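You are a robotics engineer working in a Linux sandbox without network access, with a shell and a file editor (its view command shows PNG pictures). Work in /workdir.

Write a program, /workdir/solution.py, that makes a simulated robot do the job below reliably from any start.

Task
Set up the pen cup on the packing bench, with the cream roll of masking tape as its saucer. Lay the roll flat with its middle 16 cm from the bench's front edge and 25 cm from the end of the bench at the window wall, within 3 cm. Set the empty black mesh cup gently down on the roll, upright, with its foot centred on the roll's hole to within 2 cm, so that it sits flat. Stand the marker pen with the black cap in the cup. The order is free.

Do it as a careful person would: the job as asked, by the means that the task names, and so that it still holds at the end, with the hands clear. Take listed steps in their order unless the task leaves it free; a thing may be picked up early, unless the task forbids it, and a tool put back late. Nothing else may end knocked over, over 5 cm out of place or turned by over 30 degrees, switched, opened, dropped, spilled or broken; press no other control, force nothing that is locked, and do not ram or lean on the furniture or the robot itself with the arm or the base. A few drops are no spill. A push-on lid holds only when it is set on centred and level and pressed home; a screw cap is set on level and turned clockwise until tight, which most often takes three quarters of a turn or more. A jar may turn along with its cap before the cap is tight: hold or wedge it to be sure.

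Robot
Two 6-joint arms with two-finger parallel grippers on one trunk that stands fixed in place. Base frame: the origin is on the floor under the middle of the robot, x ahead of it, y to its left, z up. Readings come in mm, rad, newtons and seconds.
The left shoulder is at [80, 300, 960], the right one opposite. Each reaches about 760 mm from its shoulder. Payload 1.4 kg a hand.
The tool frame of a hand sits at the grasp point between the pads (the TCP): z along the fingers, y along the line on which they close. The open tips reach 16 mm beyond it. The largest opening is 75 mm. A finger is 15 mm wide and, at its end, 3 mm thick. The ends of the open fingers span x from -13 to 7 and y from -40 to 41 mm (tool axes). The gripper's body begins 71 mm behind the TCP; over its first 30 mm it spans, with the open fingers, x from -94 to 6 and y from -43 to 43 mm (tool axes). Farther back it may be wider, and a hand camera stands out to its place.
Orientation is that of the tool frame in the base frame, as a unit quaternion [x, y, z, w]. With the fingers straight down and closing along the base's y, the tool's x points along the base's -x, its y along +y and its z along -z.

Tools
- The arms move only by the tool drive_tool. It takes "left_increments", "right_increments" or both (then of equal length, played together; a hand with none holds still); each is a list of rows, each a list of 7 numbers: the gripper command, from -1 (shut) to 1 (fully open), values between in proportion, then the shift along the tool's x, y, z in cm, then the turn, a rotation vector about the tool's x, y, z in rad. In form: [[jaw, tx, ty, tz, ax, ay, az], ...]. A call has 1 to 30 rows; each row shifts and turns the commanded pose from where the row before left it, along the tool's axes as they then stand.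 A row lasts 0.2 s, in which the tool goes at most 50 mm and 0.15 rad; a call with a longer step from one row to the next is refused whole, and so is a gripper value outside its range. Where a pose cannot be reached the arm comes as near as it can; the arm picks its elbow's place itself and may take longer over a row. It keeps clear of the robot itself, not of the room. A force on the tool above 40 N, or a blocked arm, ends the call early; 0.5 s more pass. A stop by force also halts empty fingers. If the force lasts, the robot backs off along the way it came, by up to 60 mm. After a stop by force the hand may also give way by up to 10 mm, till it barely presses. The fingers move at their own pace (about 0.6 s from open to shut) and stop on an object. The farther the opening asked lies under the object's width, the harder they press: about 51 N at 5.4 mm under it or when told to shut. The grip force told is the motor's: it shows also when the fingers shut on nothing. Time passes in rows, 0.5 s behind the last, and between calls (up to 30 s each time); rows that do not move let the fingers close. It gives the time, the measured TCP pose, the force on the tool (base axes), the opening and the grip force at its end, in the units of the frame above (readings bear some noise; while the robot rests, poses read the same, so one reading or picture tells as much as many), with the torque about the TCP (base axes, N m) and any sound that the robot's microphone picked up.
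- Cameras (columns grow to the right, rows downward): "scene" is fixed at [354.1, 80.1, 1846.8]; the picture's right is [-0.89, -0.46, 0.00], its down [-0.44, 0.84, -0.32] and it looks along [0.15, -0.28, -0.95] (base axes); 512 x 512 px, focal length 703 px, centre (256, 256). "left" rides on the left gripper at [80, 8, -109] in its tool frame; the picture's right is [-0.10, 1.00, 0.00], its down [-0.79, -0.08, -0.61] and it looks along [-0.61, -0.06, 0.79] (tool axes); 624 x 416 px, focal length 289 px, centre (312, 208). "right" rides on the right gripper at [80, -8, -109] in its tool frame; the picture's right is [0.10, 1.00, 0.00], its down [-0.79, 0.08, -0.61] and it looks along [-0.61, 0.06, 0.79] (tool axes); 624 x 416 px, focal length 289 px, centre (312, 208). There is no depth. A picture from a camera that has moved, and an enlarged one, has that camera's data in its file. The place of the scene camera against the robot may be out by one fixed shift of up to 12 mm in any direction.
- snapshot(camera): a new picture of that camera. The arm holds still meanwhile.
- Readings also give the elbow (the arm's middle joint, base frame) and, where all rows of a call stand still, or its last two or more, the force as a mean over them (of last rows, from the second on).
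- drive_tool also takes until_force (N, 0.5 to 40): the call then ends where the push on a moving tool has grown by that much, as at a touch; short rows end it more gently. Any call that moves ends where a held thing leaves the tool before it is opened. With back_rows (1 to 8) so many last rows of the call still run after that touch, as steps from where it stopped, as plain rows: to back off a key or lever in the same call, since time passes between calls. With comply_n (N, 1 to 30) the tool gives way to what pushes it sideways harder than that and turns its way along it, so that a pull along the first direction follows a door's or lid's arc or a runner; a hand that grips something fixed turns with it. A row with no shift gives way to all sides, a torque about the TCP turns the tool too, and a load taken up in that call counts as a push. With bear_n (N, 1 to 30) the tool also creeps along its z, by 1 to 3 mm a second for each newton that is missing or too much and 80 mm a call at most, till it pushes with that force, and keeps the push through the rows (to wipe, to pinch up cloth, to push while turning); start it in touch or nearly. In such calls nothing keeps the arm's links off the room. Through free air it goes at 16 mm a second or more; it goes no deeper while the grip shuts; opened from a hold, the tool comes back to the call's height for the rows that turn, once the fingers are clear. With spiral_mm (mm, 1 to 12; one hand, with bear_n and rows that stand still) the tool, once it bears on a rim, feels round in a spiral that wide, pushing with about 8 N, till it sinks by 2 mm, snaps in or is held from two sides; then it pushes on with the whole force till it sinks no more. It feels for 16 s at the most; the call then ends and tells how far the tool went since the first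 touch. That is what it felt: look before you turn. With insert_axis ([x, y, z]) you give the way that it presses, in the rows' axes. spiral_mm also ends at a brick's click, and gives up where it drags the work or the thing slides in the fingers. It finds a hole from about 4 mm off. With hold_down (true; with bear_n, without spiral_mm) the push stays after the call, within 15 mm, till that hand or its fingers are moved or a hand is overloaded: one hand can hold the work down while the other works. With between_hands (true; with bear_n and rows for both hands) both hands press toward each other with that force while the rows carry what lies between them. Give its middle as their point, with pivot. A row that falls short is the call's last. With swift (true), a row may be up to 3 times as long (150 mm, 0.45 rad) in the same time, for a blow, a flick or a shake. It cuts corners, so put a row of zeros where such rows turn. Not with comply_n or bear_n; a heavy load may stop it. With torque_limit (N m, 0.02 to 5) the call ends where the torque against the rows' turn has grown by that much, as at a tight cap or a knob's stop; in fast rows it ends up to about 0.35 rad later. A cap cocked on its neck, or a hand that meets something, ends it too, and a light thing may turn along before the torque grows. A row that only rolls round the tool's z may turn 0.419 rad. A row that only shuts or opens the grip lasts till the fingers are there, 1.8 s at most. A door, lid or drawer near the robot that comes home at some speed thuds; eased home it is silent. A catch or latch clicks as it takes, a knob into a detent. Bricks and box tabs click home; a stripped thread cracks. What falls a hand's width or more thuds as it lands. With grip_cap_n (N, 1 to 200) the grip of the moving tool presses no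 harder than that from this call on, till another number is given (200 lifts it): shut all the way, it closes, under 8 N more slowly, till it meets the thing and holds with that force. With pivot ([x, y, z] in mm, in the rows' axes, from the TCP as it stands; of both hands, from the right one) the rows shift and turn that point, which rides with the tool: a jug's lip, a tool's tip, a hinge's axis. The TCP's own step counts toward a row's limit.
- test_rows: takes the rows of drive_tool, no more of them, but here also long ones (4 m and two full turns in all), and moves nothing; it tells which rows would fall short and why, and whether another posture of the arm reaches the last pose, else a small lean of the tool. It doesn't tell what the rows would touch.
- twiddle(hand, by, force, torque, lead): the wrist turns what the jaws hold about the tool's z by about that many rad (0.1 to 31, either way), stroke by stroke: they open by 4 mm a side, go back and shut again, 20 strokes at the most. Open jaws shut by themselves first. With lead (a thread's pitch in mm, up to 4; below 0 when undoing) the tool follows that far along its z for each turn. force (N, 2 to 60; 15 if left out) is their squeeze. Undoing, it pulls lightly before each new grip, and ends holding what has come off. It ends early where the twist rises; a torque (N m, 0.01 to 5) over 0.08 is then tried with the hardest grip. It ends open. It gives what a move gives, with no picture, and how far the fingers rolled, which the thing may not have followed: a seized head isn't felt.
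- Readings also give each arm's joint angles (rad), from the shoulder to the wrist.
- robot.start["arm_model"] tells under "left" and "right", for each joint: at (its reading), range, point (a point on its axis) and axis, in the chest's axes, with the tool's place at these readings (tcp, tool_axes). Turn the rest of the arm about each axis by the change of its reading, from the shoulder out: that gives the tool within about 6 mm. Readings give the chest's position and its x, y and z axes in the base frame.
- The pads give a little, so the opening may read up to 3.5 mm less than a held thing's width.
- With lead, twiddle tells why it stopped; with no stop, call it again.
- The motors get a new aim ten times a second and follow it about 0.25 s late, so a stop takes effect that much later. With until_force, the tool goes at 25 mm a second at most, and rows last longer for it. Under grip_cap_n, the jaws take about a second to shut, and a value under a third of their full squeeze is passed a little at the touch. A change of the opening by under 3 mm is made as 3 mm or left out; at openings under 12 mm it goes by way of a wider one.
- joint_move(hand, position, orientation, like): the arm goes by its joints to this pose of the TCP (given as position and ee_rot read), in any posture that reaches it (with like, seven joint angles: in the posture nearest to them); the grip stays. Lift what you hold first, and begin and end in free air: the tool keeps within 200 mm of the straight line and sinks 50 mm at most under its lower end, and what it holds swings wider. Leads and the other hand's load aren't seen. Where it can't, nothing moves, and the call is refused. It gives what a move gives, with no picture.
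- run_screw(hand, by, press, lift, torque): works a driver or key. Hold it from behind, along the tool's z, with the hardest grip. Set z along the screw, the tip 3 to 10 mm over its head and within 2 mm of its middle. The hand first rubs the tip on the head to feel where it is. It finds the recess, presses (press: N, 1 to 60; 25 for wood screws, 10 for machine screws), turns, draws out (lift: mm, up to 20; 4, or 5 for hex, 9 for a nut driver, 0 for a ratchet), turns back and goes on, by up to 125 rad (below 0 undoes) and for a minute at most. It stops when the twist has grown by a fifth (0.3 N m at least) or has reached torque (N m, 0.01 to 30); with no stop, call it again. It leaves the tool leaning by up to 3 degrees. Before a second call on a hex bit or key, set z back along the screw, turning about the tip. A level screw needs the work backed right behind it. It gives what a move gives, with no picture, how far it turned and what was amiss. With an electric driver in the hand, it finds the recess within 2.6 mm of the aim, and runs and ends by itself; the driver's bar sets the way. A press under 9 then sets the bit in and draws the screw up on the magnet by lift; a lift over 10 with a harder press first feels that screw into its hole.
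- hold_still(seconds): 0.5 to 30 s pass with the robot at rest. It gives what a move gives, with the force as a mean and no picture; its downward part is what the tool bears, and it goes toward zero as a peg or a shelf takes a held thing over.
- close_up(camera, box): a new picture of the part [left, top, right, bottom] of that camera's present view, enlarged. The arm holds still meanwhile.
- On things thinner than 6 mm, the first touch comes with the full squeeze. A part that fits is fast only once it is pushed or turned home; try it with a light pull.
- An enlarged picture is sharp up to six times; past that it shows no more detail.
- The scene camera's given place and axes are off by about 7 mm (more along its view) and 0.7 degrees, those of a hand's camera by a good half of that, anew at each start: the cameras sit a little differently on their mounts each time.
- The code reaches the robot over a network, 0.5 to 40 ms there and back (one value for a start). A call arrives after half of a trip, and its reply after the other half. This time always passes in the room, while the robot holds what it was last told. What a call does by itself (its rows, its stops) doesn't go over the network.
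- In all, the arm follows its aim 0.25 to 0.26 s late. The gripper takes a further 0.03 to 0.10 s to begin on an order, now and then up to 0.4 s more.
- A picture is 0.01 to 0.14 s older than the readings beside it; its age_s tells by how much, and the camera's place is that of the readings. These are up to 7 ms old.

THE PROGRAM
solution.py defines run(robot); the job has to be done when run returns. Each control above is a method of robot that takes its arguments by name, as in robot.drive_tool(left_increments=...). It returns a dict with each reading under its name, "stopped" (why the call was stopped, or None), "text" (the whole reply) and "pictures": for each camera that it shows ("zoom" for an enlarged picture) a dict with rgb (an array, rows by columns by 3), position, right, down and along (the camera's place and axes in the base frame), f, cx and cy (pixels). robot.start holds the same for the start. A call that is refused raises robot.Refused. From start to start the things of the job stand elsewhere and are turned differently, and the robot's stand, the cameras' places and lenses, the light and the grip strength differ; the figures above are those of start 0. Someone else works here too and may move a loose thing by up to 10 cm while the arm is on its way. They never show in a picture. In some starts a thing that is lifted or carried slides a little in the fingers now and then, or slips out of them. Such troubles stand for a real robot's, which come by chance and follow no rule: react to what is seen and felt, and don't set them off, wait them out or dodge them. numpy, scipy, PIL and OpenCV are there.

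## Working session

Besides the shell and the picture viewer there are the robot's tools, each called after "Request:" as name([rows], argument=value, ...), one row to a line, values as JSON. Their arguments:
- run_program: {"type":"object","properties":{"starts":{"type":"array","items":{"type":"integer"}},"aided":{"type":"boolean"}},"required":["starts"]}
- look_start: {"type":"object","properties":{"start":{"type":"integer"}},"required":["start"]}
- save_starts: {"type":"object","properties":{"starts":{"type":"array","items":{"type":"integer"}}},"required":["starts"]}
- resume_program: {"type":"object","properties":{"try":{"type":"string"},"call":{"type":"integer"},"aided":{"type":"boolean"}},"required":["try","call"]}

Start 0 reads:
t: 0.0
left_position: [397.4, 299.7, 885.7]
left_ee_rot: [0.004, 1.0, 0.003, 0.002]
left_wrist_force: [0.3, 0.5, -0.3]
left_moment: [-0.01, -0.02, -0.01]
left_opening: 75.0
left_finger_force: 0.1
left_joint angles: [0.003, 0.464, 0.0, 1.627, 1.047, 1.576, -0.003]
left_elbow: [198.2, 299.2, 1196.2]
right_position: [398.1, -298.0, 884.5]
right_ee_rot: [-0.004, 1.0, 0.003, 0.003]
right_wrist_force: [0.4, -0.3, 0.1]
right_moment: [-0.01, 0.02, 0.02]
right_opening: 75.0
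right_finger_force: 0.0
right_joint angles: [0.005, 0.466, 0.0, 1.63, 1.04, 1.566, -0.003]
right_elbow: [198.8, -298.9, 1196.1]
chest position: [-0.1, -0.0, 960.1]
chest axes: [[1.0, 0.0, 0.0], [0.0, 1.0, 0.0], [0.0, 0.0, 1.0]]
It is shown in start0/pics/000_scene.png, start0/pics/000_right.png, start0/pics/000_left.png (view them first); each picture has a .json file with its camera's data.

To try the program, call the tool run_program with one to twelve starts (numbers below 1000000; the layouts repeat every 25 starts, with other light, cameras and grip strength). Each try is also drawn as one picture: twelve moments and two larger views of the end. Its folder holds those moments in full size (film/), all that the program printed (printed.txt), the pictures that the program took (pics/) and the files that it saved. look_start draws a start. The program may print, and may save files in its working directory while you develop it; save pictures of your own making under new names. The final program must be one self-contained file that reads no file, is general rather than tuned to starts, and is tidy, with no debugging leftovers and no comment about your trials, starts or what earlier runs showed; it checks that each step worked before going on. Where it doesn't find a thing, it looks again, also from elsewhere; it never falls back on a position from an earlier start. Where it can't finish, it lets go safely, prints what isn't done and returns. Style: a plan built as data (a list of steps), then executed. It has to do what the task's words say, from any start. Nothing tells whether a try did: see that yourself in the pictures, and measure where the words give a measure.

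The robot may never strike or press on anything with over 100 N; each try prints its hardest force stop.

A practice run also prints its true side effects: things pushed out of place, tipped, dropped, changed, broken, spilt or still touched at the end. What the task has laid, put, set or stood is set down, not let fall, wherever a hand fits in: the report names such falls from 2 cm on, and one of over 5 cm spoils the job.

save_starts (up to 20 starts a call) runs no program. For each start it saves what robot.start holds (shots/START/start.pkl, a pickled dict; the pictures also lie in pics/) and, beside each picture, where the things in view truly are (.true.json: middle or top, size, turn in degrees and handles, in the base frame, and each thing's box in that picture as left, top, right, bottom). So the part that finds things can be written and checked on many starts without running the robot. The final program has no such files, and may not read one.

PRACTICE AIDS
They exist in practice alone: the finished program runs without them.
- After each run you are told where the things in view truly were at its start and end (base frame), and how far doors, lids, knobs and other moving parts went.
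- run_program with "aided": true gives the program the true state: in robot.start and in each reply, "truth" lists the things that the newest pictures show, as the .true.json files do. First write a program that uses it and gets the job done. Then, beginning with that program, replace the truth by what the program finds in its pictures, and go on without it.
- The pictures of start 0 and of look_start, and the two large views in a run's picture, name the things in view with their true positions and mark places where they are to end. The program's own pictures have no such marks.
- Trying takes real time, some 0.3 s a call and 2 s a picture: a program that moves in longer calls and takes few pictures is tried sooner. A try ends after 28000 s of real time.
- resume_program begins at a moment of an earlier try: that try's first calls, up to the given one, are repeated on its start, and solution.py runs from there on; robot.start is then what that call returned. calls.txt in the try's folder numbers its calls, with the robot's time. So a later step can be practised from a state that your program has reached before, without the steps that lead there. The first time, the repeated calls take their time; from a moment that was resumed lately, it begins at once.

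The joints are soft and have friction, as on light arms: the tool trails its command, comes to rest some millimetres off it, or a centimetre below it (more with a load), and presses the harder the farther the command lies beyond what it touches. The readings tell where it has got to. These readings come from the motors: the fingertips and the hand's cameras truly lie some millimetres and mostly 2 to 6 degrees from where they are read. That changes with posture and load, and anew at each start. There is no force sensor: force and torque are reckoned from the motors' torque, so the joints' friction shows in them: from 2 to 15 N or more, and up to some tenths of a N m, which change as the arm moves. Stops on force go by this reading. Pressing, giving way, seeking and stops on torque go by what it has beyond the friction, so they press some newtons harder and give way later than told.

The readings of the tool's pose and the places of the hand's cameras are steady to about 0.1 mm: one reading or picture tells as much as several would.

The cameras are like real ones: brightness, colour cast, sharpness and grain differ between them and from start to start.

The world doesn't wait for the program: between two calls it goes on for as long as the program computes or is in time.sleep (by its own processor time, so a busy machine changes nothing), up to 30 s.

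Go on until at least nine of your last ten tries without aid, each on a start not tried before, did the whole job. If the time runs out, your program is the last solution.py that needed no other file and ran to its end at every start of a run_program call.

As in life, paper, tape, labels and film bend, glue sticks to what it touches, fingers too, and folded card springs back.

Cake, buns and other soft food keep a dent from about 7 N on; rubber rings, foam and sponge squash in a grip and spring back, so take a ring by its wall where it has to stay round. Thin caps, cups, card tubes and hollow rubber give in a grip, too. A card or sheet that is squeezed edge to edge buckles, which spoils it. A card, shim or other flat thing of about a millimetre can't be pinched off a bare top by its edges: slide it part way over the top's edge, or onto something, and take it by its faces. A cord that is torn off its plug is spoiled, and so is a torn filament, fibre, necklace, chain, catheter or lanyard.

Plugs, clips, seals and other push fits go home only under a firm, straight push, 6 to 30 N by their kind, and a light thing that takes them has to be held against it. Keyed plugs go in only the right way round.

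```bash
cd /workdir; ls -laR . | head -50; cat start0/pics/*.json; nproc; python3 -V; free -g
```

```text
.:
total 16
drwxr-xr-x  4 agent agent 4096 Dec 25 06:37 .
drwxr-xr-x 22 root  root  4096 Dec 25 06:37 ..
drwxr-xr-x  2 agent agent 4096 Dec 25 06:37 pics
drwxr-xr-x  3 agent agent 4096 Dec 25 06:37 start0

./pics:
total 8
drwxr-xr-x 2 agent agent 4096 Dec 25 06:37 .
drwxr-xr-x 4 agent agent 4096 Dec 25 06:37 ..

./start0:
total 12
drwxr-xr-x 3 agent agent 4096 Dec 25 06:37 .
drwxr-xr-x 4 agent agent 4096 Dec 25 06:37 ..
drwxr-xr-x 2 agent agent 4096 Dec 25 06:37 pics

./start0/pics:
total 1020
drwxr-xr-x 2 agent agent   4096 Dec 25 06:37 .
drwxr-xr-x 3 agent agent   4096 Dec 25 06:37 ..
-rw-r--r-- 1 agent agent    195 Jan  1  1970 000_left.json
-rw-r--r-- 1 agent agent 267003 Jan  1  1970 000_left.png
-rw-r--r-- 1 agent agent    194 Jan  1  1970 000_right.json
-rw-r--r-- 1 agent agent 361533 Jan  1  1970 000_right.png
-rw-r--r-- 1 agent agent    195 Jan  1  1970 000_scene.json
-rw-r--r-- 1 agent agent 387272 Jan  1  1970 000_scene.png
{"position": [316.5, 307.0, 994.9], "right": [0.1053, 0.9944, 0.0065], "down": [0.7837, -0.0869, 0.615], "along": [0.6122, -0.0598, -0.7885], "f": 289.2, "cx": 312.0, "cy": 208.0, "age_s": 0.027}{"position": [317.3, -305.5, 991.9], "right": [-0.1068, 0.9943, 0.0052], "down": [0.7826, 0.0809, 0.6172], "along": [0.6132, 0.07, -0.7869], "f": 289.2, "cx": 312.0, "cy": 208.0, "age_s": 0.048}{"position": [354.1, 80.1, 1846.8], "right": [-0.8875, -0.4608, 0.0], "down": [-0.4367, 0.8412, -0.3188], "along": [0.1469, -0.283, -0.9478], "f": 703.4, "cx": 256.0, "cy": 256.0, "age_s": 0.052}2
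Python 3.13.15
               total        used        free      shared  buff/cache   available
Mem:               3           0           3           0           0           3
Swap:              0           0           0
```

View /workdir/start0/pics/000_scene.png

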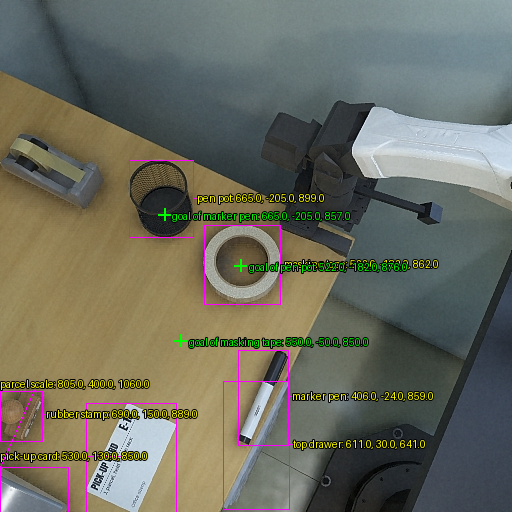

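View /workdir/start0/pics/000_right.png

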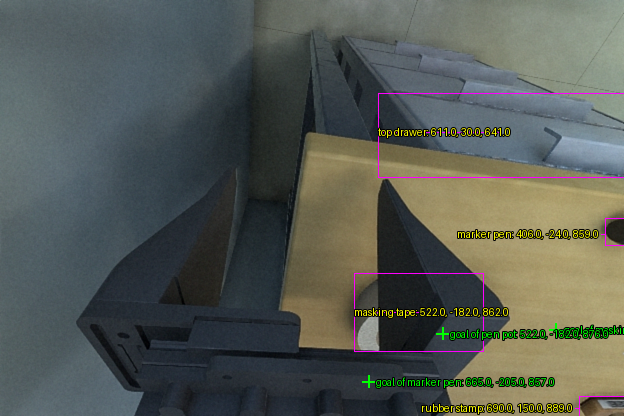

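View /workdir/start0/pics/000_left.png

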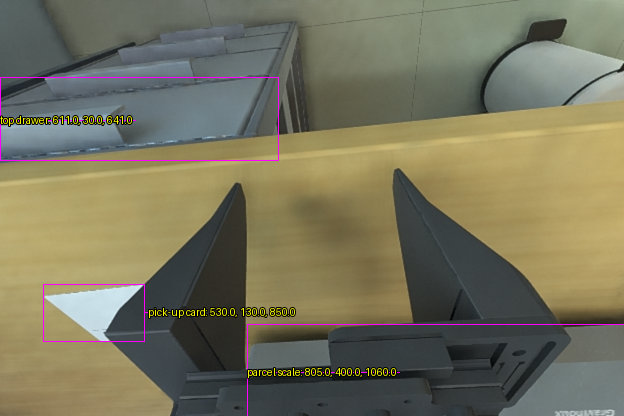

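Request:
save_starts(starts=[0,1,2,3,4,5,6,7,8,9,10,11,12,13,14,15,16,17,18,19])

```text
shots/0: start.pkl, pics/000_scene.true.json, pics/000_right.true.json, pics/000_left.true.json
shots/1: start.pkl, pics/000_scene.true.json, pics/000_right.true.json, pics/000_left.true.json
shots/2: start.pkl, pics/000_scene.true.json, pics/000_right.true.json, pics/000_left.true.json
shots/3: start.pkl, pics/000_scene.true.json, pics/000_right.true.json, pics/000_left.true.json
shots/4: start.pkl, pics/000_scene.true.json, pics/000_right.true.json, pics/000_left.true.json
shots/5: start.pkl, pics/000_scene.true.json, pics/000_right.true.json, pics/000_left.true.json
shots/6: start.pkl, pics/000_scene.true.json, pics/000_right.true.json, pics/000_left.true.json
shots/7: start.pkl, pics/000_scene.true.json, pics/000_right.true.json, pics/000_left.true.json
shots/8: start.pkl, pics/000_scene.true.json, pics/000_right.true.json, pics/000_left.true.json
shots/9: start.pkl, pics/000_scene.true.json, pics/000_right.true.json, pics/000_left.true.json
shots/10: start.pkl, pics/000_scene.true.json, pics/000_right.true.json, pics/000_left.true.json
shots/11: start.pkl, pics/000_scene.true.json, pics/000_right.true.json, pics/000_left.true.json
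shots/12: start.pkl, pics/000_scene.true.json, pics/000_right.true.json, pics/000_left.true.json
shots/13: start.pkl, pics/000_scene.true.json, pics/000_right.true.json, pics/000_left.true.json
shots/14: start.pkl, pics/000_scene.true.json, pics/000_right.true.json, pics/000_left.true.json
shots/15: start.pkl, pics/000_scene.true.json, pics/000_right.true.json, pics/000_left.true.json
shots/16: start.pkl, pics/000_scene.true.json, pics/000_right.true.json, pics/000_left.true.json
shots/17: start.pkl, pics/000_scene.true.json, pics/000_right.true.json, pics/000_left.true.json
shots/18: start.pkl, pics/000_scene.true.json, pics/000_right.true.json, pics/000_left.true.json
shots/19: start.pkl, pics/000_scene.true.json, pics/000_right.true.json, pics/000_left.true.json
```

Request:
save_starts(starts=[20,21,22,23,24,25,26,27,28,29,30,31,32,33,34,35,36,37,38,39])

```text
shots/20: start.pkl, pics/000_scene.true.json, pics/000_right.true.json, pics/000_left.true.json
shots/21: start.pkl, pics/000_scene.true.json, pics/000_right.true.json, pics/000_left.true.json
shots/22: start.pkl, pics/000_scene.true.json, pics/000_right.true.json, pics/000_left.true.json
shots/23: start.pkl, pics/000_scene.true.json, pics/000_right.true.json, pics/000_left.true.json
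shots/24: start.pkl, pics/000_scene.true.json, pics/000_right.true.json, pics/000_left.true.json
shots/25: start.pkl, pics/000_scene.true.json, pics/000_right.true.json, pics/000_left.true.json
shots/26: start.pkl, pics/000_scene.true.json, pics/000_right.true.json, pics/000_left.true.json
shots/27: start.pkl, pics/000_scene.true.json, pics/000_right.true.json, pics/000_left.true.json
shots/28: start.pkl, pics/000_scene.true.json, pics/000_right.true.json, pics/000_left.true.json
shots/29: start.pkl, pics/000_scene.true.json, pics/000_right.true.json, pics/000_left.true.json
shots/30: start.pkl, pics/000_scene.true.json, pics/000_right.true.json, pics/000_left.true.json
shots/31: start.pkl, pics/000_scene.true.json, pics/000_right.true.json, pics/000_left.true.json
shots/32: start.pkl, pics/000_scene.true.json, pics/000_right.true.json, pics/000_left.true.json
shots/33: start.pkl, pics/000_scene.true.json, pics/000_right.true.json, pics/000_left.true.json
shots/34: start.pkl, pics/000_scene.true.json, pics/000_right.true.json, pics/000_left.true.json
shots/35: start.pkl, pics/000_scene.true.json, pics/000_right.true.json, pics/000_left.true.json
shots/36: start.pkl, pics/000_scene.true.json, pics/000_right.true.json, pics/000_left.true.json
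shots/37: start.pkl, pics/000_scene.true.json, pics/000_right.true.json, pics/000_left.true.json
shots/38: start.pkl, pics/000_scene.true.json, pics/000_right.true.json, pics/000_left.true.json
shots/39: start.pkl, pics/000_scene.true.json, pics/000_right.true.json, pics/000_left.true.json
```

```bash
cd /workdir; ls shots/0 shots/0/pics; cat shots/0/pics/000_scene.true.json; echo; python3 -c "
import pickle
d=pickle.load(open('shots/0/start.pkl','rb'))
for k,v in d.items():
    if k=='pictures':
        for c,p in v.items(): print(c,{a:(b if a!='rgb' else b.shape) for a,b in p.items()})
    else: print(k,repr(v))
"; pip list 2>/dev/null
```

```text
shots/0:
pics
start.pkl

shots/0/pics:
000_left.json
000_left.png
000_left.true.json
000_right.json
000_right.png
000_right.true.json
000_scene.json
000_scene.png
000_scene.true.json
{"time_s": 0.0, "things": [{"name": "masking tape", "centre": [522.0, -182.0, 862.0], "size": [112.0, 112.0, 25.0], "yaw": -156.0, "tilt": 0, "foot_top_z": [850.0, 875.0], "box": [204, 225, 280, 304]}, {"name": "pen pot", "centre": [665.0, -205.0, 899.0], "size": [80.0, 80.0, 98.0], "yaw": 38.0, "tilt": 0, "foot_top_z": [850.0, 948.0], "box": [129, 160, 193, 237]}, {"name": "marker pen", "centre": [406.0, -24.0, 859.0], "size": [135.0, 20.0, 18.0], "yaw": -87.0, "tilt": 0, "foot_top_z": [850.0, 868.0], "box": [238, 350, 288, 445]}, {"name": "pick-up card", "centre": [530.0, 130.0, 850.0], "size": [127.0, 76.0, 0.0], "yaw": -86.0, "tilt": 0, "foot_top_z": [850.0, 850.0], "box": [86, 403, 176, 512]}, {"name": "rubber stamp", "centre": [690.0, 150.0, 889.0], "size": [62.0, 32.0, 78.0], "yaw": -82.0, "tilt": 0, "foot_top_z": [850.0, 928.0], "handles": [[690.0, 150.0, 911.0]], "box": [0, 391, 42, 441]}, {"name": "top drawer", "centre": [611.0, 30.0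, 641.0], "handles": [[387.0, 30.0, 745.0]], "moves": "slides", "axis": [-1.0, 0.0, 0.0], "now": 0.0, "shut_open": [0.0, 328.0], "box": [223, 381, 289, 509]}, {"name": "parcel scale", "centre": [805.0, 400.0, 1060.0], "size": [380.0, 470.0, 420.0], "yaw": -90.0, "tilt": 0, "foot_top_z": [850.0, 1270.0], "box": [0, 467, 68, 512]}]}
stopped None
text 't: 0.0\nleft_position: [397.4, 299.7, 885.7]\nleft_ee_rot: [0.004, 1.0, 0.003, 0.002]\nleft_wrist_force: [0.3, 0.5, -0.3]\nleft_moment: [-0.01, -0.02, -0.01]\nleft_opening: 75.0\nleft_finger_force: 0.1\nleft_joint angles: [0.003, 0.464, 0.0, 1.627, 1.047, 1.576, -0.003]\nleft_elbow: [198.2, 299.2, 1196.2]\nright_position: [398.1, -298.0, 884.5]\nright_ee_rot: [-0.004, 1.0, 0.003, 0.003]\nright_wrist_force: [0.4, -0.3, 0.1]\nright_moment: [-0.01, 0.02, 0.02]\nright_opening: 75.0\nright_finger_force: 0.0\nright_joint angles: [0.005, 0.466, 0.0, 1.63, 1.04, 1.566, -0.003]\nright_elbow: [198.8, -298.9, 1196.1]\nchest position: [-0.1, -0.0, 960.1]\nchest axes: [[1.0, 0.0, 0.0], [0.0, 1.0, 0.0], [0.0, 0.0, 1.0]]'
t 0.0
left_position [397.4, 299.7, 885.7]
left_ee_rot [0.004, 1.0, 0.003, 0.002]
left_wrist_force [0.3, 0.5, -0.3]
left_moment [-0.01, -0.02, -0.01]
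left_opening 75.0
left_finger_force 0.1
left_joint angles [0.003, 0.464, 0.0, 1.627, 1.047, 1.576, -0.003]
left_elbow [198.2, 299.2, 1196.2]
right_position [398.1, -298.0, 884.5]
right_ee_rot [-0.004, 1.0, 0.003, 0.003]
right_wrist_force [0.4, -0.3, 0.1]
right_moment [-0.01, 0.02, 0.02]
right_opening 75.0
right_finger_force 0.0
right_joint angles [0.005, 0.466, 0.0, 1.63, 1.04, 1.566, -0.003]
right_elbow [198.8, -298.9, 1196.1]
chest position [-0.1, -0.0, 960.1]
chest axes [[1.0, 0.0, 0.0], [0.0, 1.0, 0.0], [0.0, 0.0, 1.0]]
scene {'position': array([ 354.1,   80.1, 1846.8]), 'right': array([-0.8875, -0.4608,  0.    ]), 'down': array([-0.4367,  0.8412, -0.3188]), 'along': array([ 0.1469, -0.283 , -0.9478]), 'f': 703.4, 'cx': 256.0, 'cy': 256.0, 'age_s': 0.052, 'rgb': (512, 512, 3)}
right {'position': array([ 317.3, -305.5,  991.9]), 'right': array([-0.1068,  0.9943,  0.0052]), 'down': array([0.7826, 0.0809, 0.6172]), 'along': array([ 0.6132,  0.07  , -0.7869]), 'f': 289.2, 'cx': 312.0, 'cy': 208.0, 'age_s': 0.048, 'rgb': (416, 624, 3)}
left {'position': array([316.5, 307. , 994.9]), 'right': array([0.1053, 0.9944, 0.0065]), 'down': array([ 0.7837, -0.0869,  0.615 ]), 'along': array([ 0.6122, -0.0598, -0.7885]), 'f': 289.2, 'cx': 312.0, 'cy': 208.0, 'age_s': 0.027, 'rgb': (416, 624, 3)}
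arm_model {'left': {'at': [0.00419, 0.46496, 0.0, 1.62717, 1.0465, 1.57621, -0.00419], 'range': [[-2.58309, 3.01942], [-1.53589, 2.05949], [0.0, 0.0], [0.03491, 3.05433], [-1.53589, 1.53589], [0.03491, 3.10669], [-2.05949, 2.05949]], 'point': [[60.0, 300.0, -40.9], [80.0, 299.9, 0.0], [80.0, 299.9, 0.0], [198.4, 299.4, 236.0], [440.7, 298.4, 166.0], [480.4, 298.3, 92.1], [441.1, 298.6, 56.7]], 'axis': [[0.0, 0.0, -1.0], [0.0041, 1.0, 0.0], [0.0, 0.0, 0.0], [0.0041, 1.0, 0.0], [0.0041, 1.0, 0.0], [1.0, -0.0041, 0.0031], [-0.0031, -0.0055, 1.0]], 'slides': [False, False, False, False, False, False, False], 'tcp': [397.5, 299.7, -74.4], 'tool_axes': [[-1.0, 0.0083, -0.0031], [0.0083, 1.0, 0.0055], [0.0031, 0.0055, -1.0]]}, 'right': {'at': [0.00454, 0.46618, 0.0, 1.62944, 1.04091, 1.56573, -0.00384], 'range': [[-2.58309, 3.01942], [-1.53589, 2.05949], [0.0, 0.0], [0.03491, 3.05433], [-1.53589, 1.53589], [0.03491, 3.10669], [-2.05949, 2.05949]], 'point': [[60.0, -300.0, -40.9], [80.0, -299.9, 0.0], [80.0, -299.9, 0.0], [198.7, -299.3, 235.8], [440.7, -298.2, 165.0], [480.6, -298.1, 91.2], [441.3, -298.1, 55.7]], 'axis': [[0.0, 0.0, 1.0], [-0.0046, 1.0, 0.0], [0.0, 0.0, 0.0], [-0.0046, 1.0, 0.0], [-0.0046, 1.0, 0.0], [-1.0, -0.0046, -0.0051], [0.005, 0.0051, -1.0]], 'slides': [False, False, False, False, False, False, False], 'tcp': [398.0, -297.8, -75.5], 'tool_axes': [[-1.0, -0.0085, -0.0051], [-0.0085, 1.0, 0.0051], [0.005, 0.0051, -1.0]]}}
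```

```bash
cd /workdir; mkdir -p dev view; cat > dev/mont.py <<'E'
import sys,numpy as np
from PIL import Image,ImageDraw
def mont(files,out,cols=3,labels=None,scale=1.0):
    ims=[Image.open(f).convert('RGB') if isinstance(f,str) else Image.fromarray(f) for f in files]
    if scale!=1: ims=[i.resize((int(i.width*scale),int(i.height*scale)),Image.LANCZOS) for i in ims]
    w=max(i.width for i in ims);h=max(i.height for i in ims)
    rows=(len(ims)+cols-1)//cols
    M=Image.new('RGB',(w*cols,h*rows))
    for k,i in enumerate(ims):
        d=ImageDraw.Draw(i); d.text((4,4),str(labels[k] if labels else k),fill=(255,0,0))
        M.paste(i,((k%cols)*w,(k//cols)*h))
    M.save(out)
if __name__=='__main__':
    mont(sys.argv[3:],sys.argv[1],int(sys.argv[2]),[f[-25:] for f in sys.argv[3:]])
E
python3 - <<'E'
import sys;sys.path.insert(0,'dev')
from mont import *
for a in (0,9,18):
    r=list(range(a,a+9))
    mont([f'shots/{i}/pics/000_scene.png' for i in r],f'view/sc{a}.png',3,r)
E
```

```text
(no output)
```

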